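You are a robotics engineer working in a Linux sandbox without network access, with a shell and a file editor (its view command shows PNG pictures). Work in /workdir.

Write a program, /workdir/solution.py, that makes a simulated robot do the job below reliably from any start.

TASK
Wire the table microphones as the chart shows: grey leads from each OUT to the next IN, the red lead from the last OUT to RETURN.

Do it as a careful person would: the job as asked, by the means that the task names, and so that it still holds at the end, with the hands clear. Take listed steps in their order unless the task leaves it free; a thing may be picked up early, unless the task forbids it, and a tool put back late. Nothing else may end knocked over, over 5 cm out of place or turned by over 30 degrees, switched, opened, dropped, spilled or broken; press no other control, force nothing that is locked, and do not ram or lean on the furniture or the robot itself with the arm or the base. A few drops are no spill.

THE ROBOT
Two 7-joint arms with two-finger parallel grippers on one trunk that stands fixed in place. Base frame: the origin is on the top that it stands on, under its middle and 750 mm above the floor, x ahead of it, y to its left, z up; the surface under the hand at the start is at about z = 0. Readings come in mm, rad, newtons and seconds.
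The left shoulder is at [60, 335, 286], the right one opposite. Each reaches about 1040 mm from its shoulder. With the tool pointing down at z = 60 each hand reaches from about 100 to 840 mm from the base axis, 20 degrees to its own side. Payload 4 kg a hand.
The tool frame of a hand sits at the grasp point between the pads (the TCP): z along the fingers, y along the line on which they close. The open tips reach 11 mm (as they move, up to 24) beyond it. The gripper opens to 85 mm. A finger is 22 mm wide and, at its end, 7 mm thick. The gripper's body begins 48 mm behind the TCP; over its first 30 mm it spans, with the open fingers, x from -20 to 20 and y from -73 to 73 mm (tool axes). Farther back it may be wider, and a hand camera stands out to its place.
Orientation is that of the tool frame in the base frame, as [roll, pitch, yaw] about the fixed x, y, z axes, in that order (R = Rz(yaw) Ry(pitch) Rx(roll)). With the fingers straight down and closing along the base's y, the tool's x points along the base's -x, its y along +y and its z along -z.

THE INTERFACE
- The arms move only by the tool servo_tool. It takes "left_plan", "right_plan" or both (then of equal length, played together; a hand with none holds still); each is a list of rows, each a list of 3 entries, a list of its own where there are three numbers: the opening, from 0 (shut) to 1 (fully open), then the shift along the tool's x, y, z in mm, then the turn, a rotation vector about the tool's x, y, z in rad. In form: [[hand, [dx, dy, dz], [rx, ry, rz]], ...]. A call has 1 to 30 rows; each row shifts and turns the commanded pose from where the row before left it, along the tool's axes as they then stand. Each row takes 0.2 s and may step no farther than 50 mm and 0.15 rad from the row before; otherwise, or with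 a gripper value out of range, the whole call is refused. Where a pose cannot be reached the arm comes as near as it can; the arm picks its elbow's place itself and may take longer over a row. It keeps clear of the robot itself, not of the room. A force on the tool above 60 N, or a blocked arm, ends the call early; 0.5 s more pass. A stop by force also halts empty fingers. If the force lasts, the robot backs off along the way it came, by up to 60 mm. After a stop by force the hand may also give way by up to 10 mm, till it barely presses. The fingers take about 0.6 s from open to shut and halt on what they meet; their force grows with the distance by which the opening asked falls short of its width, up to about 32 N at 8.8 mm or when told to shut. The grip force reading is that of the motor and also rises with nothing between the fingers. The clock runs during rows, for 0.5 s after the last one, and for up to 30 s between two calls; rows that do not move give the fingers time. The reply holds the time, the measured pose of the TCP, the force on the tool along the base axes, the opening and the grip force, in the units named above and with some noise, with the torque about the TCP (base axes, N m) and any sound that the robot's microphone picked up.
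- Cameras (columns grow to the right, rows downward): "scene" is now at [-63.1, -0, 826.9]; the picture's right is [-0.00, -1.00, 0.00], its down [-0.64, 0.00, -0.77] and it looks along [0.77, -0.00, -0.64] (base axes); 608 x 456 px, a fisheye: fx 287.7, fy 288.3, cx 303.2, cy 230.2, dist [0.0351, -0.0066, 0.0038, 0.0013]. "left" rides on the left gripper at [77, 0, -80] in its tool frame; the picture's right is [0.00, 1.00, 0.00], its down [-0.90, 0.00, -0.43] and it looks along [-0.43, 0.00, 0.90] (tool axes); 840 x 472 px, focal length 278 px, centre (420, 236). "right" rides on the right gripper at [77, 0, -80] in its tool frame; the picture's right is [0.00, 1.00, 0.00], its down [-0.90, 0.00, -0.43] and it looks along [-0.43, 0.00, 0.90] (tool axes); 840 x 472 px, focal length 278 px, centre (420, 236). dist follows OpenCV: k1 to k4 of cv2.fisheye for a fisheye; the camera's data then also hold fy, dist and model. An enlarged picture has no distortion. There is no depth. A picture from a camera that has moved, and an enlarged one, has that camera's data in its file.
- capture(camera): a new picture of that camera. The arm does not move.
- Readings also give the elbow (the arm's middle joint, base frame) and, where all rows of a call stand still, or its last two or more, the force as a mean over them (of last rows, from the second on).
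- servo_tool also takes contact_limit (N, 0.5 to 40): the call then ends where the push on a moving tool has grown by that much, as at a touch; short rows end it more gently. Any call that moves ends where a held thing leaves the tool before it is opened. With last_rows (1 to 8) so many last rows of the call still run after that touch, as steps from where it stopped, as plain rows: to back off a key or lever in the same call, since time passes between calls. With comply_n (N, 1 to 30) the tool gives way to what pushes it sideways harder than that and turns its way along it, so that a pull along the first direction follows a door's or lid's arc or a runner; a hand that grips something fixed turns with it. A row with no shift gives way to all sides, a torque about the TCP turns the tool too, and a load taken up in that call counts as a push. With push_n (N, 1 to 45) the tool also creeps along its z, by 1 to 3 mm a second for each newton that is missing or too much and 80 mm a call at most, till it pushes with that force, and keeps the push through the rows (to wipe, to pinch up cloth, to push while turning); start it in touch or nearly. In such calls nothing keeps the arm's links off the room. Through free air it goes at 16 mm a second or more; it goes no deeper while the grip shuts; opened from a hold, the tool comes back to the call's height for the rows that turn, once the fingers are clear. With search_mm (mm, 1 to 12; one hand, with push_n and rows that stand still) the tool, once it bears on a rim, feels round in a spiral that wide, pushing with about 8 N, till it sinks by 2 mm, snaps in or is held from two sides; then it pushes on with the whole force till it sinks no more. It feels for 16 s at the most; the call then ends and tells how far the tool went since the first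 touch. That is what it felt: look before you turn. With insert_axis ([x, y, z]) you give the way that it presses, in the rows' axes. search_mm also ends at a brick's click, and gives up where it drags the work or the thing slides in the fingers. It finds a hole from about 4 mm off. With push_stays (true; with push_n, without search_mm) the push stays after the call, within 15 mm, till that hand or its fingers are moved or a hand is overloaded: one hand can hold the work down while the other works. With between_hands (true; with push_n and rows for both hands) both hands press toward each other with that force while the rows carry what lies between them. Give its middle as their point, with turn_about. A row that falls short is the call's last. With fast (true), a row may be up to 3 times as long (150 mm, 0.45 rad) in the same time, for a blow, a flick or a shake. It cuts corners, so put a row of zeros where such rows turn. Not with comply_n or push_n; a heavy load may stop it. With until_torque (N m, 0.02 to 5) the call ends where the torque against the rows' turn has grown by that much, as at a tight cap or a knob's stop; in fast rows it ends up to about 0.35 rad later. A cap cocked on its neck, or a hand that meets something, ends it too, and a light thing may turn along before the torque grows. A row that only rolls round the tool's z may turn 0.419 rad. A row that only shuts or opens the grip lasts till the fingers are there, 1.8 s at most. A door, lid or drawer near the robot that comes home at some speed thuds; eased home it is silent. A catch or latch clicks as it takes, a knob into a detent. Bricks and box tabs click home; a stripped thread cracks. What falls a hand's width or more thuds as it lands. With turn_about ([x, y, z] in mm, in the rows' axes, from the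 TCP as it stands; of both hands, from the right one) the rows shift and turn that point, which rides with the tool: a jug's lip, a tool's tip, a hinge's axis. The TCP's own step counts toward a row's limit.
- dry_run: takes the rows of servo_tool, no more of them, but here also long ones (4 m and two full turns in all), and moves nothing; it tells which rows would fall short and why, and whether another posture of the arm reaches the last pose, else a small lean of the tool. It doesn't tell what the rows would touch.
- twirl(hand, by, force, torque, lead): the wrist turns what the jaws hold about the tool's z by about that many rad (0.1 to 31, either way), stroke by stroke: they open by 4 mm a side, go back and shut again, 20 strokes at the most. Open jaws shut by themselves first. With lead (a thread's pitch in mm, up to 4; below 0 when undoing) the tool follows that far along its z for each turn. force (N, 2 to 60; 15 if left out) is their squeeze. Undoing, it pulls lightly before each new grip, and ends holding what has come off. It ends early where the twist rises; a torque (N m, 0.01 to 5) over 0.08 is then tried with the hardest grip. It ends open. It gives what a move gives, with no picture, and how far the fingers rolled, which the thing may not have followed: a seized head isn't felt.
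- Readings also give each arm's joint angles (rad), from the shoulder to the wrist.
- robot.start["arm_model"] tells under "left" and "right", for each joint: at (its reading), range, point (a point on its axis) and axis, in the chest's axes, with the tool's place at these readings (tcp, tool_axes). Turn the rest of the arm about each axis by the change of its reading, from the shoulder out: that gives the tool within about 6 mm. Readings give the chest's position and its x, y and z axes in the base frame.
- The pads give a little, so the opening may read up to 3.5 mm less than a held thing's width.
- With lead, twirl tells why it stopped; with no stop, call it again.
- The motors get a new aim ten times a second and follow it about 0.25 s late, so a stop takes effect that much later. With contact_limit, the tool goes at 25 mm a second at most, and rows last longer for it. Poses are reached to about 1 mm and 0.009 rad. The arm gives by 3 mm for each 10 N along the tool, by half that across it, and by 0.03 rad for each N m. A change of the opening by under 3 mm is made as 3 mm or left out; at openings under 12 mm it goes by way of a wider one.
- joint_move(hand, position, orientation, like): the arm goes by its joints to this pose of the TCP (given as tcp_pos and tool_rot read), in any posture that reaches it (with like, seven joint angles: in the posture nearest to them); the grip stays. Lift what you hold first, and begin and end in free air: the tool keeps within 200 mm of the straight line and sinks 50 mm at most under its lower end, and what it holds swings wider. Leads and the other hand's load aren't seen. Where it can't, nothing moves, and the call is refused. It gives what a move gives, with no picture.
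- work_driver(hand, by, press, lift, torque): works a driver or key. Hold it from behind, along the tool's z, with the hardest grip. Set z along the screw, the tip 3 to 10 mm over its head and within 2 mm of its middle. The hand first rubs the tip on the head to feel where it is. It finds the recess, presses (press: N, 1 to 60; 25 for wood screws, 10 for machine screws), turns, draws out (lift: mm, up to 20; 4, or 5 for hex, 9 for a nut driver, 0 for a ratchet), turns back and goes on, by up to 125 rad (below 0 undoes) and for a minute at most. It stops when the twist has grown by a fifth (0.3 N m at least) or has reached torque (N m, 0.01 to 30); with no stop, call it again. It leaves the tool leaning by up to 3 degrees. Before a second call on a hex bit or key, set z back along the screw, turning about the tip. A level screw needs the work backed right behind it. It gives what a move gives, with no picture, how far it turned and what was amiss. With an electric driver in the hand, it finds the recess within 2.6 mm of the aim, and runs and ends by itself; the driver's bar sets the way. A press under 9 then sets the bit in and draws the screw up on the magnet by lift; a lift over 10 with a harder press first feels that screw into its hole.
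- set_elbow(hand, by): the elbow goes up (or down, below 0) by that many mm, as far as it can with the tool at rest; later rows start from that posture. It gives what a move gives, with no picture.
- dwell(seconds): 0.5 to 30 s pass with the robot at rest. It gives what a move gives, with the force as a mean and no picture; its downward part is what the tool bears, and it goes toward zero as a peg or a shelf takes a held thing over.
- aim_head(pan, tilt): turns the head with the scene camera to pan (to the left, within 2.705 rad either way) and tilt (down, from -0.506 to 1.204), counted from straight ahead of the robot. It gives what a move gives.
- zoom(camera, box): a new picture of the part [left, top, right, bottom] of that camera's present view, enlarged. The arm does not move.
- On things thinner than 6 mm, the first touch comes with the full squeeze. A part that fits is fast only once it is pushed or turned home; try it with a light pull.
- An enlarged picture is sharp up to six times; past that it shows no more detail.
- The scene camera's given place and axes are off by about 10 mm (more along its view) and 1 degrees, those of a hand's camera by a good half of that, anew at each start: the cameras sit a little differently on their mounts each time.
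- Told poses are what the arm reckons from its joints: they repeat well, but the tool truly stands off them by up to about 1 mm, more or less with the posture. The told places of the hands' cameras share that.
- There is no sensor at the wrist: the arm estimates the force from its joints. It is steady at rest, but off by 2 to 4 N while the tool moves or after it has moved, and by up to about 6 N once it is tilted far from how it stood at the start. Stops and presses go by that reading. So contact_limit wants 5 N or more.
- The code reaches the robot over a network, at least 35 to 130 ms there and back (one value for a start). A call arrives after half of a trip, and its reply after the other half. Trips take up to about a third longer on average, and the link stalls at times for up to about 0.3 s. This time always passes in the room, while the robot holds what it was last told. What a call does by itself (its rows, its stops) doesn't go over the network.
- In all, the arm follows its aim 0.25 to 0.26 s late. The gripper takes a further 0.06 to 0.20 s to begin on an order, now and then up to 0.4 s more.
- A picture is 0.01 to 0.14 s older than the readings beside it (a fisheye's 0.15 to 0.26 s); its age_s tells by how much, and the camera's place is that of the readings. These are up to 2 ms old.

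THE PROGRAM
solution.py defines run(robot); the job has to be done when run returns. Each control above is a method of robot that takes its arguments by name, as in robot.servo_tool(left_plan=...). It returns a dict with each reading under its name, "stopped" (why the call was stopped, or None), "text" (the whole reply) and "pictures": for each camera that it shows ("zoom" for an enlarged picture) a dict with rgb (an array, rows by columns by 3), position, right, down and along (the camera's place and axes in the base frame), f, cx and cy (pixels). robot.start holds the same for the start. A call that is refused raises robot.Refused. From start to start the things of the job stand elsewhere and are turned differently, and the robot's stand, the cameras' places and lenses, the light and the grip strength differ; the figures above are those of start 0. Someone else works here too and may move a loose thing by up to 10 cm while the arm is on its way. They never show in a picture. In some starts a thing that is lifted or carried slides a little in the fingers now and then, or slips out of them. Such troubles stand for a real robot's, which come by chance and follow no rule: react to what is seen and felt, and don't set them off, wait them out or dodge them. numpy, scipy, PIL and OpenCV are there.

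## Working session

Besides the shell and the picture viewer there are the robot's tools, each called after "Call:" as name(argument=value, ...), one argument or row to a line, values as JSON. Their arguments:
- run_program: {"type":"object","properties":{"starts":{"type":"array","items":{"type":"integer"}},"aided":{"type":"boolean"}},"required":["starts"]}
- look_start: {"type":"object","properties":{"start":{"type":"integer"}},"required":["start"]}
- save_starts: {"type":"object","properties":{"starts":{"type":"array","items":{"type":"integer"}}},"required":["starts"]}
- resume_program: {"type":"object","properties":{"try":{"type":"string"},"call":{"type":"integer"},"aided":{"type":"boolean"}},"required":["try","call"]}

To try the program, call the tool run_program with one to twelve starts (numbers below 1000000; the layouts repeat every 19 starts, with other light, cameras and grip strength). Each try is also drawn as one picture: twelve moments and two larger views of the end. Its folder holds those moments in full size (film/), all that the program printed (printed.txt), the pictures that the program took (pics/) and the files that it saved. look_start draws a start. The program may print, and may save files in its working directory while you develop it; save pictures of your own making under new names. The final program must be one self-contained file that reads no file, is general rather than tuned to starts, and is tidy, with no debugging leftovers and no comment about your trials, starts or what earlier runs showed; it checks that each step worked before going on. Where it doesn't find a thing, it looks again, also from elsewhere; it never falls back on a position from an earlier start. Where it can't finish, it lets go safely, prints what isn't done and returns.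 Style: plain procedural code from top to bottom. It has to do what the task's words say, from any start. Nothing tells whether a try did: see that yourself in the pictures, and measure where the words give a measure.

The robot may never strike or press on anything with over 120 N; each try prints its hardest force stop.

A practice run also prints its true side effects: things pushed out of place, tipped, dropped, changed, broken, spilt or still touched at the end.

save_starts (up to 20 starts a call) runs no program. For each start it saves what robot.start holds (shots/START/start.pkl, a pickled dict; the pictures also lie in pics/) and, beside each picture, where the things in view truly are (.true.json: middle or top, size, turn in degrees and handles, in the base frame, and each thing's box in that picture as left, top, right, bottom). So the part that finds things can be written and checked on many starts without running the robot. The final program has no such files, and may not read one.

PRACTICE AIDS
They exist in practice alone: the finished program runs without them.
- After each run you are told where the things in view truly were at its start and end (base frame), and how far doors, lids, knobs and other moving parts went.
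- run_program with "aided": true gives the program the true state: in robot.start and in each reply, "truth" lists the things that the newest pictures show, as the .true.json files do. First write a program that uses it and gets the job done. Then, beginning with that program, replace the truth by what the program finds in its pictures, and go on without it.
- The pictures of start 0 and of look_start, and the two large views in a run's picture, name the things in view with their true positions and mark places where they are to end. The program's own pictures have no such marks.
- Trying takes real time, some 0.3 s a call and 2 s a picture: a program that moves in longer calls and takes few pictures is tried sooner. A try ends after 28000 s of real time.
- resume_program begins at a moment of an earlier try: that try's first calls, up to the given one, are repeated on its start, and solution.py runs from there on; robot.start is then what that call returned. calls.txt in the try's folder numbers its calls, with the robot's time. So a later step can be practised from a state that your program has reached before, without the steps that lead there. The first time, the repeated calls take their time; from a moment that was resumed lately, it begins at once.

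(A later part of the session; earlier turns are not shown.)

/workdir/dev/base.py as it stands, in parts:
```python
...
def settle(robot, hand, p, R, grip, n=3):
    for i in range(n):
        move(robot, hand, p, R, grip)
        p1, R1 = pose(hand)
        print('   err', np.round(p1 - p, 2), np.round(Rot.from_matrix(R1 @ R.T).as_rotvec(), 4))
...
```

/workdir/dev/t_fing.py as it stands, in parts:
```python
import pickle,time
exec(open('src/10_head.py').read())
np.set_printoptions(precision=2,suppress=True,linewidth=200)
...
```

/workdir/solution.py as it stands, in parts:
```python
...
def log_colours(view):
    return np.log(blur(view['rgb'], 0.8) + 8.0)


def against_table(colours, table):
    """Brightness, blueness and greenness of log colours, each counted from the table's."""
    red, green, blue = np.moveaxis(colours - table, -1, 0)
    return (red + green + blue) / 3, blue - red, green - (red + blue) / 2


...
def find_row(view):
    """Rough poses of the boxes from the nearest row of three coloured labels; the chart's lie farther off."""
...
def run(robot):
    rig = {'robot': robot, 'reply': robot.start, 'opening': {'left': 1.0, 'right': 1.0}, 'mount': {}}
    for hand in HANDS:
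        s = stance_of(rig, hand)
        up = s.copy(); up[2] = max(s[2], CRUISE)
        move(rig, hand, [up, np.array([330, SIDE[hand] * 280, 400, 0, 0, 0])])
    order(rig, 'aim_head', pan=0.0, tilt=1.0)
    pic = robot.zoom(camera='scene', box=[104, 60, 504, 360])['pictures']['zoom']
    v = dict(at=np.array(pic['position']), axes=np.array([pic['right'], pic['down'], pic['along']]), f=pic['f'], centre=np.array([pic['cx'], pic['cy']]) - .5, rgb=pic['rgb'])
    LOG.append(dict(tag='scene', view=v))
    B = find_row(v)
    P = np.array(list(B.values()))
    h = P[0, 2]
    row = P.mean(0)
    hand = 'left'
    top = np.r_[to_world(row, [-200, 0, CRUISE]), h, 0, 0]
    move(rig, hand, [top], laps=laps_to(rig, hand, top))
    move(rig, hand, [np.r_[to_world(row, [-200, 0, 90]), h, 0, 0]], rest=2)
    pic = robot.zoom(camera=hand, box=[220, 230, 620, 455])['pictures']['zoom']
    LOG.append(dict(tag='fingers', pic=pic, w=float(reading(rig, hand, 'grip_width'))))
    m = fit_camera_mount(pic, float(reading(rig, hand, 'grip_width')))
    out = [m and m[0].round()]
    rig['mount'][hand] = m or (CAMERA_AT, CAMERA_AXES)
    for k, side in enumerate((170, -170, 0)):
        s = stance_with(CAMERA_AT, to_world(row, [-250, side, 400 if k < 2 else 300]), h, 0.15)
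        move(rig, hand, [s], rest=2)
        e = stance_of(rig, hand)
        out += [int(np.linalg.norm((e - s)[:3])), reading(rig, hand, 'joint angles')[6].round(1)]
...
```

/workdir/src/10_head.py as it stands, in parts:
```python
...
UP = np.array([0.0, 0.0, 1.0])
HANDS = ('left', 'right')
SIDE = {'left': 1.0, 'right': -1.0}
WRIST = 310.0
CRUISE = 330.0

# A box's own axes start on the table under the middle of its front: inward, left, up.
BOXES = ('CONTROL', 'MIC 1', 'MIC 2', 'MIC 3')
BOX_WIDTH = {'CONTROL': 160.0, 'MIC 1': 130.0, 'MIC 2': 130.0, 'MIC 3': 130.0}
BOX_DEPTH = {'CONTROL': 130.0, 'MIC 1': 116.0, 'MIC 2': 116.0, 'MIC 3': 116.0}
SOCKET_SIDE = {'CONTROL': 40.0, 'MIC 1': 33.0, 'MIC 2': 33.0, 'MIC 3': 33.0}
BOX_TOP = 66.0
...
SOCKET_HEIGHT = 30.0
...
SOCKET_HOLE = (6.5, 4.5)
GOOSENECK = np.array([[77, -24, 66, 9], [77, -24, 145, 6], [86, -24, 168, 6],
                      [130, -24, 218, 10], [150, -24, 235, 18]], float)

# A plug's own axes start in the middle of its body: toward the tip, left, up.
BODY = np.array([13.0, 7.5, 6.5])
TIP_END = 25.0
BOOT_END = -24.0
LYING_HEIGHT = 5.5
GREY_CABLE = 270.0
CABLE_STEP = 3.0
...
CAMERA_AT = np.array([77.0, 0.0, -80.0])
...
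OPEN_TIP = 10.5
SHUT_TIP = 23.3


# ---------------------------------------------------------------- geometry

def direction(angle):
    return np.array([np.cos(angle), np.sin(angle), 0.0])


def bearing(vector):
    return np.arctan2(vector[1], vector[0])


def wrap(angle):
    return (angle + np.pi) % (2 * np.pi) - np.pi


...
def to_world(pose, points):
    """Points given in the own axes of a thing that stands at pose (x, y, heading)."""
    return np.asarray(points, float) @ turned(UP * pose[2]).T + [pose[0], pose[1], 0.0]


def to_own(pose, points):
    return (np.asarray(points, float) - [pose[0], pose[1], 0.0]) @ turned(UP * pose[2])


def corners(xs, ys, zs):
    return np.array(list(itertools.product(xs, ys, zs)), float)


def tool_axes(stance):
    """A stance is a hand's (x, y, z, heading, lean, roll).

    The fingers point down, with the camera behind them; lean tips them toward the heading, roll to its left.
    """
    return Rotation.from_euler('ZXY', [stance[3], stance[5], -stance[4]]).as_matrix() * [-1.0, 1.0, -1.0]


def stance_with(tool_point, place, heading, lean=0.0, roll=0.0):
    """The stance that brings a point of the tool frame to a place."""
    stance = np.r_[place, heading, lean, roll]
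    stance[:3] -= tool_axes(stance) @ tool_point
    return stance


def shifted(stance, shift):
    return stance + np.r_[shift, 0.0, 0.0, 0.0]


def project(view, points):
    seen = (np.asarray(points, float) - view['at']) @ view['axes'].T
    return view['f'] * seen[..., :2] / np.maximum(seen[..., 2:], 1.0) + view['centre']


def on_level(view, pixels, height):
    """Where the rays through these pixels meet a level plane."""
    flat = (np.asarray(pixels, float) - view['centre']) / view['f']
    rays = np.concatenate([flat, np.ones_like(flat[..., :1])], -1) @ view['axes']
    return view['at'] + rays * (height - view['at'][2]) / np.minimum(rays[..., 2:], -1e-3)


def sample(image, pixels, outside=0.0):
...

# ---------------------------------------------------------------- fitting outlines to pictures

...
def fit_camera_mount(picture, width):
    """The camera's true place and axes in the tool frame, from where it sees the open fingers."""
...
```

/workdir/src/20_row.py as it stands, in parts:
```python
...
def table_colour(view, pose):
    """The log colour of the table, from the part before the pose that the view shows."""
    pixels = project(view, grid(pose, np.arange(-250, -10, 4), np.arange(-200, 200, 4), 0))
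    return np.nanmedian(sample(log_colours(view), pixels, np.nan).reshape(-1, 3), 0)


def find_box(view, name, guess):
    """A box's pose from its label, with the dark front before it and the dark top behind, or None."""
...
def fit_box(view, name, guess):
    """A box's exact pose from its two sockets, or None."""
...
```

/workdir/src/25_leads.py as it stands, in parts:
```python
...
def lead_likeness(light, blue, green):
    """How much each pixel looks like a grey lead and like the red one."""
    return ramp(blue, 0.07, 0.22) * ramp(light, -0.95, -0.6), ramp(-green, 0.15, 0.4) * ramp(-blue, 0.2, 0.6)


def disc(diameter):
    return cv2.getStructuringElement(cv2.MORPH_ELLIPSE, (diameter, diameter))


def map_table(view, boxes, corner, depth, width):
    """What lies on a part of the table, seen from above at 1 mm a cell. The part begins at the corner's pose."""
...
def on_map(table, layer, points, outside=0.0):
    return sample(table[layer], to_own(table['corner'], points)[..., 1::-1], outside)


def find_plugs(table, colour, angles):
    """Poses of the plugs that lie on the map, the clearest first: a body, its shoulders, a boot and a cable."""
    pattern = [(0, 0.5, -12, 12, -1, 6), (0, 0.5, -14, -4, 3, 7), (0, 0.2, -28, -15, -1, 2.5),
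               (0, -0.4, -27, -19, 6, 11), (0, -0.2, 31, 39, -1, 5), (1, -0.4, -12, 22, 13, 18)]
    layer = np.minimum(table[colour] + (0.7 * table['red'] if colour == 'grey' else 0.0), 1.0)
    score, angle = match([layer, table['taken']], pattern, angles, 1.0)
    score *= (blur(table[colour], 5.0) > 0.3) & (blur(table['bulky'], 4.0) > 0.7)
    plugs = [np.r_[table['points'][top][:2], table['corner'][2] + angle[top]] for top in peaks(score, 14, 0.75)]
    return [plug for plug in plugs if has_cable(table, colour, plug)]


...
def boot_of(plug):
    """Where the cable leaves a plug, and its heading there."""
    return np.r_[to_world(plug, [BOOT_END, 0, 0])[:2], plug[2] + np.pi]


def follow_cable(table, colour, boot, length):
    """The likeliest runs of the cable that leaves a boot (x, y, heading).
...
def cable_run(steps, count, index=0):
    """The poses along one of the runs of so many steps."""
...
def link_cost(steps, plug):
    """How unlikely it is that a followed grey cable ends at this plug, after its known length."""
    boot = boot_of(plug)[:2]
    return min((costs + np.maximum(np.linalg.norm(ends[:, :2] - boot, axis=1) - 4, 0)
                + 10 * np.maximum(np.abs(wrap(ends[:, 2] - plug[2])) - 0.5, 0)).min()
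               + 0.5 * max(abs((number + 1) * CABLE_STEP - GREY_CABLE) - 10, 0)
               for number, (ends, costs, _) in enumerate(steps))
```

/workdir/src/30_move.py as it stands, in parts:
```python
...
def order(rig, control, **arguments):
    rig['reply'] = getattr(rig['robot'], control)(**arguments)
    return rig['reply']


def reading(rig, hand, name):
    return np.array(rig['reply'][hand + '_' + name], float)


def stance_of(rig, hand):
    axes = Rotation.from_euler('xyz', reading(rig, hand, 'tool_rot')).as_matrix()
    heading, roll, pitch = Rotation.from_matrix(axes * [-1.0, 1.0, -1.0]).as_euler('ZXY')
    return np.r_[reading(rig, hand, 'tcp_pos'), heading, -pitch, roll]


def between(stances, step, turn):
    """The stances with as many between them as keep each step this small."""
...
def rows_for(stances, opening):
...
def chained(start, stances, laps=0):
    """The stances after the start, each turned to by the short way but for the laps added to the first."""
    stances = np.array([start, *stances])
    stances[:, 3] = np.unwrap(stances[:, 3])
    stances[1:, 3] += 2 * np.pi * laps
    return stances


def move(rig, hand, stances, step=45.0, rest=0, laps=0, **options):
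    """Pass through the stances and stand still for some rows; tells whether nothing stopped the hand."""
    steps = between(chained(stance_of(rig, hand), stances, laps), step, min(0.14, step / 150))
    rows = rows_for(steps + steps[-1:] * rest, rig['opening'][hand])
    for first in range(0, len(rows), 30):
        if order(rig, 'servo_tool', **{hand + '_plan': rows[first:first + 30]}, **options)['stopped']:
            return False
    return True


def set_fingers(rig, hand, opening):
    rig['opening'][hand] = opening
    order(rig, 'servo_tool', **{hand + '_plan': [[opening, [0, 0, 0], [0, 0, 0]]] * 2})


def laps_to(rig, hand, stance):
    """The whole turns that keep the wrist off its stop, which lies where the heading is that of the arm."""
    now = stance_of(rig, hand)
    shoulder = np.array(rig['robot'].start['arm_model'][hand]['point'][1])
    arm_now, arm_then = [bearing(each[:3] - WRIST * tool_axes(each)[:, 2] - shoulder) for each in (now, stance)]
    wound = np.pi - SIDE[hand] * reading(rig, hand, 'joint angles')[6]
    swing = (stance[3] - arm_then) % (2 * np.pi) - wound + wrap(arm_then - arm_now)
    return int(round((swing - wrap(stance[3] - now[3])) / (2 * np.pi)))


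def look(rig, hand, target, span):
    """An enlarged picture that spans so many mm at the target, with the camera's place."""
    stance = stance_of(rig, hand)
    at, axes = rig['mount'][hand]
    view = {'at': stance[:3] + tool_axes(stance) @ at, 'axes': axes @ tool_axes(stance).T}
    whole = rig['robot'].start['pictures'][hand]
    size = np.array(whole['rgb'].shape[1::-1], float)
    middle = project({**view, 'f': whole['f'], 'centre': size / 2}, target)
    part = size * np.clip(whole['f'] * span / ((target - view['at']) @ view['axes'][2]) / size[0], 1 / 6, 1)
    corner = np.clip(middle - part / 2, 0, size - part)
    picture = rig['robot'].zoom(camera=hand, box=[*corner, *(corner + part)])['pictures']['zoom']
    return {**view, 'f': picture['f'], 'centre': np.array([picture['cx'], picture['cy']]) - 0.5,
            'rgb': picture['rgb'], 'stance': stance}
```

```bash
cd /workdir && python - <<'E'
s=open('src/25_leads.py').read()
s=s.replace("(0.7 * table['red'] if colour == 'grey' else 0.0)","(0.75 * cv2.dilate(table['red'], disc(5)) if colour == 'grey' else 0.0)").replace("5.0) > 0.3) &","5.0) > 0.22) &")
s+='''

def is_covered(table, colour, plug):
    """Whether a cable of the other colour lies on the plug, or something bulky where the fingers go."""
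    top = to_world(plug, corners(np.arange(-11, 10 if colour == 'red' else 22), np.arange(-4, 5), [0]))
    return (on_map(table, 'grey' if colour == 'red' else 'red', top).mean() > 0.08
            or beside(table, 'bulky', plug, 15, 24) > 0.1)


def beside(table, layer, pose, inner, outer):
    """The share of a layer under the fingers' place on either side of a pose, whichever is larger."""
    return max(on_map(table, layer, to_world(pose, corners(np.arange(-14, 13), side * np.arange(inner, outer), [0])),
                      1.0).mean() for side in (1, -1))


def is_seated(view, colour, seat):
    """Whether the picture shows a plug at its seat in a socket; None where the seat is out of view."""
    points = to_world(seat, np.r_[corners(np.arange(-10, 9), [-4, 0, 4], [SOCKET_HEIGHT + 5]),
                                  corners(np.arange(-23, -14), [-1, 0, 1], [SOCKET_HEIGHT + 2])])
    colours = sample(log_colours(view), project(view, points), np.nan)
    if np.isnan(colours).any():
        return None
    grey, red = lead_likeness(*against_table(colours, table_colour(view, seat)))
    return (grey if colour == 'grey' else red).mean() > 0.6
'''
open('src/25_leads.py','w').write(s)

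s=open('src/10_head.py').read()
s=s.replace('''GOOSENECK = np.array([[77, -24, 66, 9], [77, -24, 145, 6], [86, -24, 168, 6],
                      [130, -24, 218, 10], [150, -24, 235, 18]], float)
''','''GOOSENECK = np.array([[77, -24, 66, 9], [77, -24, 145, 6], [86, -24, 168, 6],
                      [130, -24, 218, 10], [150, -24, 235, 18]], float)
KNOB = np.array([[90, -40, 68, 17]], float)

# The sockets in the order of the chart; each lead joins two that follow each other.
SOCKETS = (('CONTROL', 'OUT'), ('MIC 1', 'IN'), ('MIC 1', 'OUT'), ('MIC 2', 'IN'),
           ('MIC 2', 'OUT'), ('MIC 3', 'IN'), ('MIC 3', 'OUT'), ('CONTROL', 'RETURN'))
''')
s=s.replace("SHUT_TIP = 23.3\n",'''SHUT_TIP = 23.3

# The hand as rounded blocks in the tool frame: middle, half sizes, rounding.
HAND_SHAPE = np.array([[0, 0, 2, 11, 20, 21, 0], [0, 0, -32, 16, 42, 18, 0], [0, 0, -72, 10, 58, 17, 10],
                       [0, 0, -230, 0, 0, 105, 44], [-44, 0, -101, 13, 15, 19, 0], [60, 0, -99, 37, 14, 16, 0],
                       [57, 0, -152, 13, 35, 6, 10]], float)


class Miss(Exception):
    """A step did not work; the hands clear away and the program looks again."""
''')
open('src/10_head.py','w').write(s)

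s=open('src/30_move.py').read()
a=s.index('def look(')
look=s[a:]; s=s[:a]
s=s.replace('''    shoulder = np.array(rig['robot'].start['arm_model'][hand]['point'][1])
    arm_now, arm_then = [bearing(each[:3] - WRIST * tool_axes(each)[:, 2] - shoulder) for each in (now, stance)]
''','''    arm_now, arm_then = [bearing(arm_span(rig, hand, each)) for each in (now, stance)]
''')
s=s.replace('''def laps_to(''','''def settle(rig, hand, stance):
    """Work off what is left of the way to a stance."""
    for _ in range(4):
        now, goal = chained(stance_of(rig, hand), [stance])
        if np.linalg.norm((goal - now)[:3]) < 0.6:
            break
        move(rig, hand, [now + 0.6 * (goal - now)], rest=1)


def shoulder_of(rig, hand):
    start = rig['robot'].start
    return np.array(start['chest position']) + start['arm_model'][hand]['point'][1]


def arm_span(rig, hand, stance):
    """The way from the shoulder to the wrist."""
    return stance[:3] - WRIST * tool_axes(stance)[:, 2] - shoulder_of(rig, hand)


def in_span(rig, hand, stances):
    return all(245 < np.linalg.norm(arm_span(rig, hand, stance)) < 728 for stance in stances)


def raised(rig, hand, stance, height):
    """The stance at this height at least, drawn in toward the shoulder as far as the arm needs."""
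    stance = shifted(stance, UP * max(height - stance[2], 0.0))
    span = arm_span(rig, hand, stance)
    excess = np.linalg.norm(span[:2]) - np.sqrt(max(715 ** 2 - span[2] ** 2, 0.0))
    return shifted(stance, -direction(bearing(span)) * max(excess, 0.0))


def parking(hand, heading):
    return np.array([330.0, SIDE[hand] * 280.0, 400.0, heading, 0.0, 0.0])


def laps_to(''')
s+='''def clearance(rig, stances):
    """The least distance between a hand at these stances and the boxes with what stands on them."""
    balls = []
    for name, pose in rig['boxes'].items():
        side, depth = BOX_WIDTH[name] / 2, BOX_DEPTH[name]
        block = corners(np.linspace(0, depth, 11), np.linspace(-side, side, 13), np.linspace(10, BOX_TOP, 4))
        rising = KNOB if name == 'CONTROL' else np.linspace(GOOSENECK[:-1], GOOSENECK[1:], 9).reshape(-1, 4)
        balls += [np.c_[to_world(pose, block), np.zeros(len(block))], np.c_[to_world(pose, rising[:, :3]), rising[:, 3]]]
    balls, least = np.concatenate(balls), np.inf
    for stance in stances:
        own = (balls[:, None, :3] - stance[:3]) @ tool_axes(stance)
        outside = np.maximum(np.abs(own - HAND_SHAPE[:, :3]) - HAND_SHAPE[:, 3:6], 0.0)
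        least = min(least, (np.linalg.norm(outside, axis=-1) - HAND_SHAPE[:, 6] - balls[:, 3:]).min())
    return least


def way_to(rig, hand, goal):
    """Stances from where the hand is to the goal, as low as the boxes allow, or None. Long turns are made aloft."""
    start, goal = chained(stance_of(rig, hand), [goal], laps_to(rig, hand, goal))
    ways = [[start, raised(rig, hand, start, CRUISE), parking(hand, start[3]), parking(hand, goal[3]),
             raised(rig, hand, goal, CRUISE), goal]]
    if abs(goal[3] - start[3]) < 2.0:
        ways = [[start, goal]] + [[start, raised(rig, hand, start, height), raised(rig, hand, goal, height), goal]
                                  for height in (130.0, CRUISE)] + ways
    needed = min(20.0, clearance(rig, [start]) - 3.0, clearance(rig, [goal]) - 3.0)
    for way in ways:
        if clearance(rig, between(way, 20.0, 0.2)) > max(needed, 0.0):
            return way
    return None


def travel(rig, hand, goal, rest=0):
    way = way_to(rig, hand, goal)
    if way is None or not follow(rig, hand, way, rest=rest):
        raise Miss(f'the {hand} hand did not get through')


def reachable(rig, *legs):
    """Whether the arms can go these ways (hand, stances from where it is), one after the other."""
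    plans = {hand: [] for hand, _ in legs}
    for hand, way in legs:
        rows = rows_for(between(way, 700.0, 1.7), 0.3 if hand == legs[-1][0] else 0.0)
        for each, plan in plans.items():
            plan += rows if each == hand else [[0.0, [0, 0, 0], [0, 0, 0]]] * len(rows)
    try:
        return 'every row is in reach' in rig['robot'].dry_run(**{hand + '_plan': plans[hand] for hand in plans})
    except rig['robot'].Refused:
        return False


'''+look
a=s.index('def move('); b=s.index('def set_fingers')
s=s[:a]+'''def follow(rig, hand, way, step=45.0, rest=0, **options):
    """Go along a way that begins where the hand is, then rest for some rows; tells whether nothing stopped it."""
    steps = between(way, step, min(0.14, step / 150))
    rows = rows_for(steps + steps[-1:] * rest, rig['opening'][hand])
    for first in range(0, len(rows), 30):
        if order(rig, 'servo_tool', **{hand + '_plan': rows[first:first + 30]}, **options)['stopped']:
            return False
    return True


def move(rig, hand, stances, **options):
    return follow(rig, hand, chained(stance_of(rig, hand), stances), **options)


'''+s[b:]
open('src/30_move.py','w').write(s)
E
cat > src/40_job.py <<'E'


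# ---------------------------------------------------------------- looking round

def other(hand):
    return HANDS[1 - HANDS.index(hand)]


def colour_of(socket):
    return 'red' if SOCKETS.index(socket) >= 6 else 'grey'


def partner_of(socket):
    return SOCKETS[SOCKETS.index(socket) ^ 1]


def seat_of(rig, socket, gap=0.0):
    """The pose of a plug that is home in this socket, or that many mm short of it."""
    name, role = socket
    box = rig['boxes'][name]
    side = SOCKET_SIDE[name] * (-1 if role == 'OUT' else 1)
    return np.r_[to_world(box, [-BODY[0] - gap, side, 0])[:2], box[2]]


def row_of(rig):
    """The pose of the whole row of boxes: the middle of their fronts, heading into them."""
    places = np.array([rig['boxes'][name][:2] for name in BOXES])
    return np.r_[places.mean(0), bearing(places[2:].sum(0) - places[:2].sum(0)) + np.pi / 2]


def hands_for(rig, place):
    """The hands whose shoulders are on the leads' side of the row, the nearer one first."""
    nearest = sorted(HANDS, key=lambda hand: np.linalg.norm(shoulder_of(rig, hand)[:2] - place[:2]))
    return [hand for hand in nearest if to_own(row_of(rig), shoulder_of(rig, hand))[0] < 0] or nearest


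def park(rig, hand):
    now = stance_of(rig, hand)
    if np.linalg.norm(now[:3] - parking(hand, 0)[:3]) > 20:
        span = arm_span(rig, hand, parking(hand, 0))
        travel(rig, hand, parking(hand, now[3] + wrap(bearing(span) - bearing(arm_span(rig, hand, now)))))


def locate_row(rig):
    """Lift both hands out of the head's sight and find the boxes roughly."""
    for hand in HANDS:
        move(rig, hand, [raised(rig, hand, stance_of(rig, hand), CRUISE), parking(hand, 0.0)])
    size = np.array(rig['robot'].start['pictures']['scene']['rgb'].shape[1::-1] * 2)
    for pan, tilt in ((0.0, 1.0), (-0.4, 0.9), (0.4, 0.9), (0.0, 0.7), (0.0, 1.2)):
        order(rig, 'aim_head', pan=pan, tilt=tilt)
        picture = rig['robot'].zoom(camera='scene', box=(size * [0.17, 0.13, 0.83, 0.79]).tolist())['pictures']['zoom']
        boxes = find_row({'at': np.array(picture['position']), 'f': picture['f'], 'rgb': picture['rgb'],
                          'axes': np.array([picture['right'], picture['down'], picture['along']]),
                          'centre': np.array([picture['cx'], picture['cy']]) - 0.5})
        if boxes:
            return boxes
    raise Miss('the microphones were not found')


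def calibrate(rig, hand):
    """Learn how a hand's camera sits on its mount, over the table before the row."""
    if hand in rig['mount']:
        return
    park(rig, other(hand))
    set_fingers(rig, hand, 1.0)
    row = row_of(rig)
    for before, aside in ((200, 0), (230, 70), (200, -70)):
        travel(rig, hand, np.r_[to_world(row, [-before, aside, 90]), row[2], 0, 0], rest=2)
        picture = rig['robot'].zoom(camera=hand, box=[220, 230, 620, 455])['pictures']['zoom']
        mount = fit_camera_mount(picture, float(reading(rig, hand, 'grip_width')))
        if mount:
            rig['mount'][hand] = mount
            return
    raise Miss(f'the {hand} camera did not make out its fingers')


def survey(rig, socket, viewpoint):
    """Look from above at the table before a socket; bring the boxes and the seated plugs up to date."""
    row = row_of(rig)
    ends = [socket] if colour_of(socket) == 'red' else [socket, partner_of(socket)]
    aside = np.clip(np.mean([to_own(row, seat_of(rig, end) * [1, 1, 0])[1] for end in ends]), -190, 190)
    back, shift = VIEWPOINTS[viewpoint % len(VIEWPOINTS)]
    middle = np.array([-115.0 - back, np.clip(aside + shift, -230, 230), 0.0])
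    hand = hands_for(rig, to_world(row, middle))[0]
    calibrate(rig, hand)
    park(rig, other(hand))
    rig['opening'][hand] = 1.0
    camera = to_world(row, middle + [min(back, 60) - 135, 0, 400])
    travel(rig, hand, stance_with(CAMERA_AT, camera, row[2], 0.15 - min(back, 60) / 400), rest=2)
    view = look(rig, hand, to_world(row, middle), 760)
    for name, pose in rig['boxes'].items():
        if abs(to_own(row, pose * [1, 1, 0])[1] - middle[1]) < 280 and not back:
            found = find_box(view, name, pose)
            exact = None if found is None else fit_box(view, name, found)
            if exact is not None:
                rig['boxes'][name] = exact
                rig['seated'] -= {each for each in rig['seated'] if each[0] == name
                                  and is_seated(view, colour_of(each), seat_of(rig, each)) is np.False_}
    corner = np.r_[to_world(row, middle + [-200, -350, 0])[:2], row[2]]
    return map_table(view, rig['boxes'], corner, 420, 700), view


def choose_plug(rig, socket, table, view):
    """The loose plug that belongs in this socket, and the run of its cable.

    The plug is None where the run is known but not, for certain, the plug at its end.
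    """
    colour, partner = colour_of(socket), partner_of(socket)
    row, seat = row_of(rig), seat_of(rig, socket)
    taken = [on_level(view, project(view, to_world(seat_of(rig, each), [-5, 0, SOCKET_HEIGHT])), LYING_HEIGHT)
             for each in rig['seated']]
    plugs = [plug for plug in find_plugs(table, colour, np.arange(-np.pi, np.pi, np.pi / 18))
             if all(np.linalg.norm(plug[:2] - place[:2]) > 16 for place in taken)]
    certain = True
    if colour == 'red':
        plugs.sort(key=lambda plug: np.linalg.norm(plug[:2] - seat[:2]))
    elif partner not in rig['seated']:
        plugs.sort(key=lambda plug: -SIDE['left' if socket[1] == 'OUT' else 'right'] * to_own(row, plug * [1, 1, 0])[1])
    else:
        boot = boot_of(seat_of(rig, partner))
        boot[:2] = on_level(view, project(view, np.r_[boot[:2], SOCKET_HEIGHT]), LYING_HEIGHT)[:2]
        steps = follow_cable(table, colour, boot, GREY_CABLE + 30)
        plugs.sort(key=lambda plug: link_cost(steps, plug))
        costs = [link_cost(steps, plug) for plug in plugs] + [np.inf, np.inf]
        count = int(GREY_CABLE / CABLE_STEP) - 8
        if costs[0] > steps[count - 1][1][0] + 25 or costs[0] > 60:
            if steps[count - 1][1][0] > 35:
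                raise Miss('the lead could not be followed')
            return None, cable_run(steps, count)[::-1] + [0, 0, np.pi]
        certain = costs[1] - costs[0] > 10
    if not plugs:
        raise Miss(f'no loose {colour} plug is in sight')
    steps = follow_cable(table, colour, boot_of(plugs[0]), 220 if colour == 'red' else 100)
    return plugs[0] if certain else None, cable_run(steps, len(steps))


# ---------------------------------------------------------------- planning

def grasp_stance(plug, lean, height):
    """The stance whose finger tips hold a plug at this pose, their lowest corner at this height."""
    tips = to_world(plug, [4 * lean - 3, 0, height + 11 * abs(np.sin(lean))])
    return stance_with([0, 0, SHUT_TIP - 0.3], tips, plug[2], lean)


def socket_stance(rig, socket, gap, lean, height):
    return grasp_stance(seat_of(rig, socket, gap), lean, height + SOCKET_HEIGHT - BODY[2])


def viewing_stance(rig, socket, lean):
    """Where the camera sees both sockets of the box between the open fingers."""
    box = rig['boxes'][socket[0]]
    return grasp_stance(np.r_[to_world(box, [-55, 0, 0])[:2], box[2]], lean, 55.0)


def carrying(rig, socket, plug, lean, height):
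    """The way of a held plug from the table to a little before its socket."""
    down, front = grasp_stance(plug, lean, height), socket_stance(rig, socket, FRONT_GAP, lean, height)
    return [down, shifted(down, UP * 48), shifted(front, UP * 24), front]


def holding_stances(rig, hand, name):
    """Stances in which a hand's shut fingers bear on a box's top, clear of all else; the best first."""
    box = rig['boxes'][name]
    spots = ((55, 10), (55, 50), (45, -10)) if name == 'CONTROL' else ((46, 50), (38, 45), (70, 50))
    stances = []
    for lean, turn, spot in itertools.product((0.0, 0.3), (np.pi, np.pi / 2, -np.pi / 2), spots):
        tips = to_world(box, [*spot, BOX_TOP + 11 * np.sin(lean)])
        stance = stance_with([0, 0, SHUT_TIP], tips, box[2] + turn, lean)
        if in_span(rig, hand, [stance]) and clearance(rig, [shifted(stance, UP * up) for up in (10, 25)]) > 8:
            stances.append(stance)
    return stances


def plan_insertion(rig, socket, plug, height):
    """The hand, its lean and the other hand's stance on the box that get this plug home, or None."""
    for hand, lean in itertools.product(hands_for(rig, seat_of(rig, socket)), (0.25, 0.4, 0.55, 0.7)):
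        carry = carrying(rig, socket, plug, lean, height)
        work = [shifted(carry[0], UP * HOVER), *carry, socket_stance(rig, socket, -3.0, lean, height)]
        if not in_span(rig, hand, work) or clearance(rig, between(chained(work[0], work[1:-1]), 10.0, 0.1)) < 5:
            continue
        way = way_to(rig, hand, viewing_stance(rig, socket, lean))
        if way is None:
            continue
        way = [*way[:-1], *chained(way[-1], work)]
        for hold in holding_stances(rig, other(hand), socket[0])[:6]:
            approach = way_to(rig, other(hand), shifted(hold, UP * 25))
            if approach is not None and reachable(rig, (other(hand), [*approach, shifted(approach[-1], -UP * 25)]),
                                                  (hand, way)):
                return hand, lean, hold
    return None


# ---------------------------------------------------------------- handling

def hold_down(rig, hand, stance):
    rig['opening'][hand] = 0.0
    travel(rig, hand, shifted(stance, UP * 25))
    move(rig, hand, [shifted(stance, UP * 8)], step=10.0)
    move(rig, hand, [shifted(stance, -UP * 8)], step=3.0, contact_limit=6)
    if abs(stance_of(rig, hand)[2] - stance[2]) > 4:
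        raise Miss('the holding hand did not meet the top of the box')
    order(rig, 'servo_tool', **{hand + '_plan': [[0.0, [0, 0, 0], [0, 0, 0]]] * 5}, push_n=HOLD_FORCE, push_stays=True)


def measure_box(rig, hand, socket, lean):
    name = socket[0]
    rig['opening'][hand] = 1.0
    travel(rig, hand, viewing_stance(rig, socket, lean), rest=3)
    view = look(rig, hand, to_world(rig['boxes'][name], [0, 0, SOCKET_HEIGHT]), 170)
    pose = fit_box(view, name, rig['boxes'][name])
    if pose is None:
        raise Miss(f'the sockets of {name} are not where they were')
    rig['boxes'][name] = pose


def pick_plug(rig, hand, socket, plug, lean, height):
    """Look at the plug from close by and shut the fingers on it; gives its pose."""
    colour = colour_of(socket)
    rig['opening'][hand] = 0.3
    travel(rig, hand, shifted(grasp_stance(plug, lean, height), UP * HOVER), rest=3)
    view = look(rig, hand, to_world(plug, [-15, 0, LYING_HEIGHT]), 260)
    table = map_table(view, rig['boxes'], np.r_[to_world(plug, [-90, -60, 0])[:2], plug[2]], 150, 120)
    near = [each for each in find_plugs(table, colour, np.arange(-0.4, 0.41, 0.04))
            if np.linalg.norm(each[:2] - plug[:2]) < 15]
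    if not near:
        raise Miss('the plug is not where it was')
    down = grasp_stance(near[0], lean, height)
    if not (move(rig, hand, [shifted(down, UP * 18)], step=25.0)
            and move(rig, hand, [down], step=5.0, rest=1, contact_limit=8)):
        raise Miss('the fingers met something on the way down')
    settle(rig, hand, down)
    set_fingers(rig, hand, 0.0)
    if not 14.0 < reading(rig, hand, 'grip_width') < 16.5:
        rig['snagged'] = True
        raise Miss('the fingers did not shut on the flanks of the plug')
    return near[0]


def push_home(rig, hand, socket, lean, height):
    """Push the held plug into the socket; tells whether it snapped in."""
    near, beyond = [socket_stance(rig, socket, gap, lean, height) for gap in (TIP_END - BODY[0] + 4, -16.0)]
    move(rig, hand, [near], step=4.0, rest=1)
    settle(rig, hand, near)
    for limit in (20, 27):
        here = stance_of(rig, hand)
        left = (beyond - here)[:3] @ direction(near[3])
        move(rig, hand, [shifted(here, left * direction(near[3]))], step=1.5, contact_limit=limit)
        if 'snap' in str(rig['reply'].get('heard')):
            return True
    return False


def plug_in(rig, socket, plug, plan, height):
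    hand, lean, hold = plan
    calibrate(rig, hand)
    hold_down(rig, other(hand), hold)
    measure_box(rig, hand, socket, lean)
    plug = pick_plug(rig, hand, socket, plug, lean, height)
    taken = stance_of(rig, hand)
    height += taken[2] - grasp_stance(plug, lean, height)[2]
    rig['held'] = hand, lean, height, socket
    way = carrying(rig, socket, plug, lean, height)
    if not move(rig, hand, way[1:], step=15.0, rest=2) or reading(rig, hand, 'grip_width') < 14:
        raise Miss('the plug slipped out of the fingers')
    look(rig, hand, to_world(seat_of(rig, socket, FRONT_GAP), [5, 0, SOCKET_HEIGHT]), 100)
    if not push_home(rig, hand, socket, lean, height):
        raise Miss('the plug did not snap in')
    rig['held'] = None
    rig['seated'].add(socket)


def drag_cable(rig, socket, table, run):
    """Take a cable near its plug and draw both out to where there is room, before the socket."""
    row, partner = row_of(rig), partner_of(socket)
    inward, aside, _ = to_own(row, run[0] * [1, 1, 0])
    shift = np.array([-45.0 if inward > -190 else 0.0,
                      np.clip(to_own(row, seat_of(rig, socket) * [1, 1, 0])[1] - aside, -90, 90), 0.0])
    shift = to_world((0, 0, row[2]), shift)
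    for index in range(6, len(run) - 4, 5):
        spot = np.r_[run[index, :2], bearing(run[index - 3] - run[index + 3])]
        if beside(table, 'taken', spot, 5, 15) > 0.05 or beside(table, 'bulky', spot, 15, 30) > 0.03:
            continue
        pull = shift
        if partner in rig['seated'] and colour_of(socket) == 'grey':
            slack = GREY_CABLE - index * CABLE_STEP - 50
            anchor = boot_of(seat_of(rig, partner))[:2]
            pull = next((part * shift for part in (1.0, 0.7, 0.4)
                         if np.linalg.norm(spot[:2] + part * shift[:2] - anchor) < slack), -0.4 * shift)
        for hand, flip, lean in itertools.product(hands_for(rig, spot), (0.0, np.pi), (0.1, 0.4, -0.2)):
            down = grasp_stance(spot + [0, 0, flip], lean, 0.3)
            drawn = shifted(down, pull + UP * 4)
            work = [shifted(down, UP * HOVER), down, shifted(down, UP * 8), drawn, shifted(drawn, UP * HOVER)]
            if not in_span(rig, hand, work) or clearance(rig, between(work, 10.0, 0.1)) < 8:
                continue
            park(rig, other(hand))
            way = way_to(rig, hand, work[0])
            if way is not None and reachable(rig, (hand, [*way[:-1], *chained(way[-1], work[1:])])):
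                rig['opening'][hand] = 0.2
                travel(rig, hand, work[0])
                move(rig, hand, [shifted(down, UP * 18)], step=25.0)
                move(rig, hand, [down], step=5.0, rest=1, contact_limit=8)
                set_fingers(rig, hand, 0.0)
                move(rig, hand, work[2:4], step=8.0)
                return
    raise Miss('the lead lies where no hand can take it')


def clear_away(rig):
    """Lay down a plug that is still held, and lift both hands off the work."""
    if rig['held']:
        hand, lean, height, socket = rig['held']
        rig['held'] = None
        if reading(rig, hand, 'grip_width') > 10:
            out = socket_stance(rig, socket, 55.0, lean, height)
            move(rig, hand, [out], step=6.0)
            move(rig, hand, [grasp_stance(seat_of(rig, socket, 55.0), lean, height)], step=5.0, contact_limit=6)
    for hand in HANDS:
        now = stance_of(rig, hand)
        if now[2] < 70:
            set_fingers(rig, hand, 0.32)
            move(rig, hand, [shifted(now, -45 * tool_axes(now)[:, 2] + UP * 10)], step=15.0)
    for hand in HANDS:
        now = stance_of(rig, hand)
        if clearance(rig, [now]) < 6:
            move(rig, hand, [shifted(now, UP * 30)], step=10.0)
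            park(rig, hand)


def serve(rig, socket, viewpoint):
    """One go at a socket: plug in the lead that belongs there, or first draw it to where that can be done."""
    table, view = survey(rig, socket, viewpoint)
    if socket != next(each for each in SOCKETS if each not in rig['seated']):
        return
    plug, run = choose_plug(rig, socket, table, view)
    plan = None
    if plug is not None and not rig['snagged'] and not is_covered(table, colour_of(socket), plug):
        height = 4.6 if beside(table, 'taken', plug, 12, 21) > 0.04 else 1.8
        plan = plan_insertion(rig, socket, plug, height)
    rig['snagged'] = False
    if plan:
        plug_in(rig, socket, plug, plan, height)
    else:
        drag_cable(rig, socket, table, run)


def run(robot):
    rig = {'robot': robot, 'reply': robot.start, 'opening': dict.fromkeys(HANDS, 1.0), 'mount': {},
           'seated': set(), 'held': None, 'snagged': False}
    rig['boxes'] = locate_row(rig)
    goes = dict.fromkeys(SOCKETS, 0)
    misses = 0
    while True:
        socket = next((each for each in SOCKETS if each not in rig['seated']), None)
        if socket is None or goes[socket] >= 5:
            break
        goes[socket] += 1
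        try:
            serve(rig, socket, misses // 2)
            misses = 0
        except Miss as miss:
            print(*socket, '-', miss)
            misses += 1
        clear_away(rig)
    for hand in HANDS:
        park(rig, hand)
    print('not done:', [each for each in SOCKETS if each not in rig['seated']])
E
python - <<'E'
s=open('/workdir/src/10_head.py').read()
s=s.replace("CRUISE = 330.0\n","CRUISE = 330.0\nHOVER = 60.0\nFRONT_GAP = 30.0\nHOLD_FORCE = 24\nVIEWPOINTS = ((0, 0), (0, 90), (120, 0), (0, -90), (0, 260), (0, -260))\n")
open('/workdir/src/10_head.py','w').write(s)
E
cat > dev/hook.py <<'E'


# ---- dev hooks
import pickle as _pk, time as _tm, traceback as _tb
_LOG = open('log.txt', 'w')
_VIEWS = []
_DEPTH = [0]
def _f(x):
    if isinstance(x, np.ndarray):
        return '[' + ' '.join('%.4g' % round(v, 2) for v in x.ravel()[:6]) + (' ..' if x.size > 6 else '') + ']'
    if isinstance(x, dict): return '{}'
    if isinstance(x, (list, tuple)): return '(' + ','.join(_f(v) for v in x[:4]) + (',..%d' % len(x) if len(x) > 4 else '') + ')'
    if isinstance(x, float): return '%.3g' % x
    return str(x)
def _log(*a):
    _LOG.write('  ' * _DEPTH[0] + ' '.join(_f(v) for v in a) + '\n'); _LOG.flush()
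def _wrap(name):
    fn = globals()[name]
    def inner(*a, **k):
        _log('>', name, *[v for v in a if not isinstance(v, dict)])
        _DEPTH[0] += 1
        try:
            r = fn(*a, **k)
        except Miss as e:
            _DEPTH[0] -= 1; _log('<', name, 'MISS', str(e)); raise
        _DEPTH[0] -= 1
        if r is not None or name.startswith(('plan', 'fi')): _log('<', name, r)
        return r
    globals()[name] = inner
for _n in _HOOKED.split():
    _wrap(_n)
_look = look
def look(rig, hand, target, span):
    v = _look(rig, hand, target, span)
    import sys
    tag = sys._getframe(1).f_code.co_name
    _VIEWS.append(dict({k: x for k, x in v.items() if k != 'rgb'}, tag=tag, call=_N[0], hand=hand, target=target, boxes=dict(rig['boxes']), seated=set(rig['seated']), held=rig.get('held'), width=float(reading(rig, hand, 'grip_width')), mount=rig['mount'][hand]))
    _log('look', len(_VIEWS) - 1, tag, 'call', _N[0])
    _pk.dump(_VIEWS, open('views.pkl', 'wb'))
    return v
_N = [0]
class _Spy:
    def __init__(s, r): s.r = r; s.start = r.start; s.Refused = r.Refused
    def __getattr__(s, n):
        def f(**k):
            _N[0] += 1
            try:
                r = getattr(s.r, n)(**k)
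            except s.r.Refused as e:
                _log('#%d' % _N[0], n, 'REFUSED', str(e)[:200]); raise
            if n == 'dry_run':
                _log('#%d' % _N[0], 'dry', len(list(k.values())[0]), r['text'][:260].replace('\n', ' | '))
            elif n not in ('zoom', 'capture', 'aim_head'):
                for h in HANDS:
                    if h + '_plan' in k or k.get('hand') == h:
                        g = lambda q: np.array(r[h + '_' + q], float)
                        _log('#%d' % _N[0], h[0].upper(), len(k.get(h + '_plan', [])), *[f'{a}={b}' for a, b in k.items() if 'plan' not in a], g('tcp_pos'), 'F', g('contact_force').round(), 'w', g('grip_width'), 'el', g('elbow').round(), 'q7', g('joint angles')[6], (r['stopped'] or '')[:90], r.get('heard') or '', *[l[:200] for l in r['text'].split('\n') if not l.startswith(('left_', 'right_', 'left joints', 'right joints', 'time', 'chest', 'head', 'stopped', 'heard'))])
            return r
        return f
_run = run
def run(robot):
    t = _tm.time()
    _run(_Spy(robot))
    print('real', round(_tm.time() - t), 'cpu', round(_tm.process_time()))
E
cat > build.sh <<'E'
#!/bin/bash
# build.sh [final]
cd /workdir
cat src/*.py > solution.py
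if [ "$1" != final ]; then
  echo "_HOOKED = '$(cat dev/hooked.txt)'" >> solution.py
  [ -n "$1" ] && cat "$1" >> solution.py
  cat dev/hook.py >> solution.py
fi
python -m py_compile solution.py && wc -l solution.py
E
chmod +x build.sh
echo "serve survey calibrate choose_plug plan_insertion hold_down measure_box pick_plug push_home drag_cable clear_away is_covered find_plugs fit_box is_seated" > dev/hooked.txt
./build.sh; python -m pyflakes solution.py 2>/dev/null | head
```

```text
1077 solution.py
```

Call:
run_program(
  starts=[0],
)

```text
start 0: the program ran to its end; ended at 744 s after 401 calls; force stops 0; side effects: none; picture: runs/013_start0/film.png
truly, at the start (base frame, mm): short grey lead middle [541.0, 98.0, 3.0]; grey plug middle [591.0, 24.0, 7.0], turned -176.0 degrees; grey plug middle [501.0, 18.0, 7.0], turned -176.0 degrees; short grey lead middle [387.0, 139.0, 3.0]; grey plug middle [466.0, 96.0, 7.0], turned -149.0 degrees; grey plug middle [389.0, 49.0, 7.0], turned -149.0 degrees; short grey lead middle [200.0, 137.0, 3.0]; grey plug middle [243.0, 61.0, 7.0], turned -178.0 degrees; grey plug middle [153.0, 58.0, 7.0], turned -178.0 degrees; long red lead middle [459.0, 207.0, 2.0]; red plug middle [754.0, 43.0, 7.0], turned 172.0 degrees; red plug middle [130.0, 131.0, 7.0], turned 172.0 degrees; green table microphone middle [296.0, -133.0, 126.0], turned 179.0 degrees; yellow table microphone middle [467.0, -134.0, 126.0], turned 172.0 degrees; wiring chart middle [376.0, -333.0, 133.0], turned 179.0 degrees; blue table microphone middle [138.0, -127.0, 126.0], turned 173.0 degrees
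truly, at the end (base frame, mm): short grey lead middle [572.0, 16.0, 18.0]; grey plug middle [618.0, -80.0, 30.0], turned -171.0 degrees; grey plug middle [514.0, -39.0, 29.0], turned 173.0 degrees; short grey lead middle [394.0, 37.0, 19.0]; grey plug middle [448.0, -38.0, 30.0], turned 172.0 degrees; grey plug middle [331.0, -39.0, 30.0], turned 178.0 degrees; short grey lead middle [233.0, 40.0, 19.0]; grey plug middle [265.0, -38.0, 30.0], turned 178.0 degrees; grey plug middle [181.0, -36.0, 29.0], turned 174.0 degrees; long red lead middle [459.0, 208.0, 2.0]; red plug middle [754.0, 43.0, 7.0], turned 172.0 degrees; red plug middle [123.0, 134.0, 7.0], turned 168.0 degrees; wiring chart middle [376.0, -333.0, 133.0], turned 179.0 degrees; green table microphone middle [296.0, -133.0, 126.0], turned 179.0 degrees; yellow table microphone middle [469.0, -135.0, 126.0], turned 173.0 degrees; blue table microphone middle [138.0, -127.0, 126.0], turned 174.0 degrees
MIC 1 IN - the plug did not snap in
MIC 1 IN - the plug did not snap in
MIC 2 IN - the plug did not snap in
MIC 3 IN - the plug did not snap in
MIC 3 IN - the plug did not snap in
MIC 3 IN - the plug did not snap in
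MIC 3 IN - the plug did not snap in
not done: [('MIC 3', 'OUT'), ('CONTROL', 'RETURN')]
real 709 cpu 58
```

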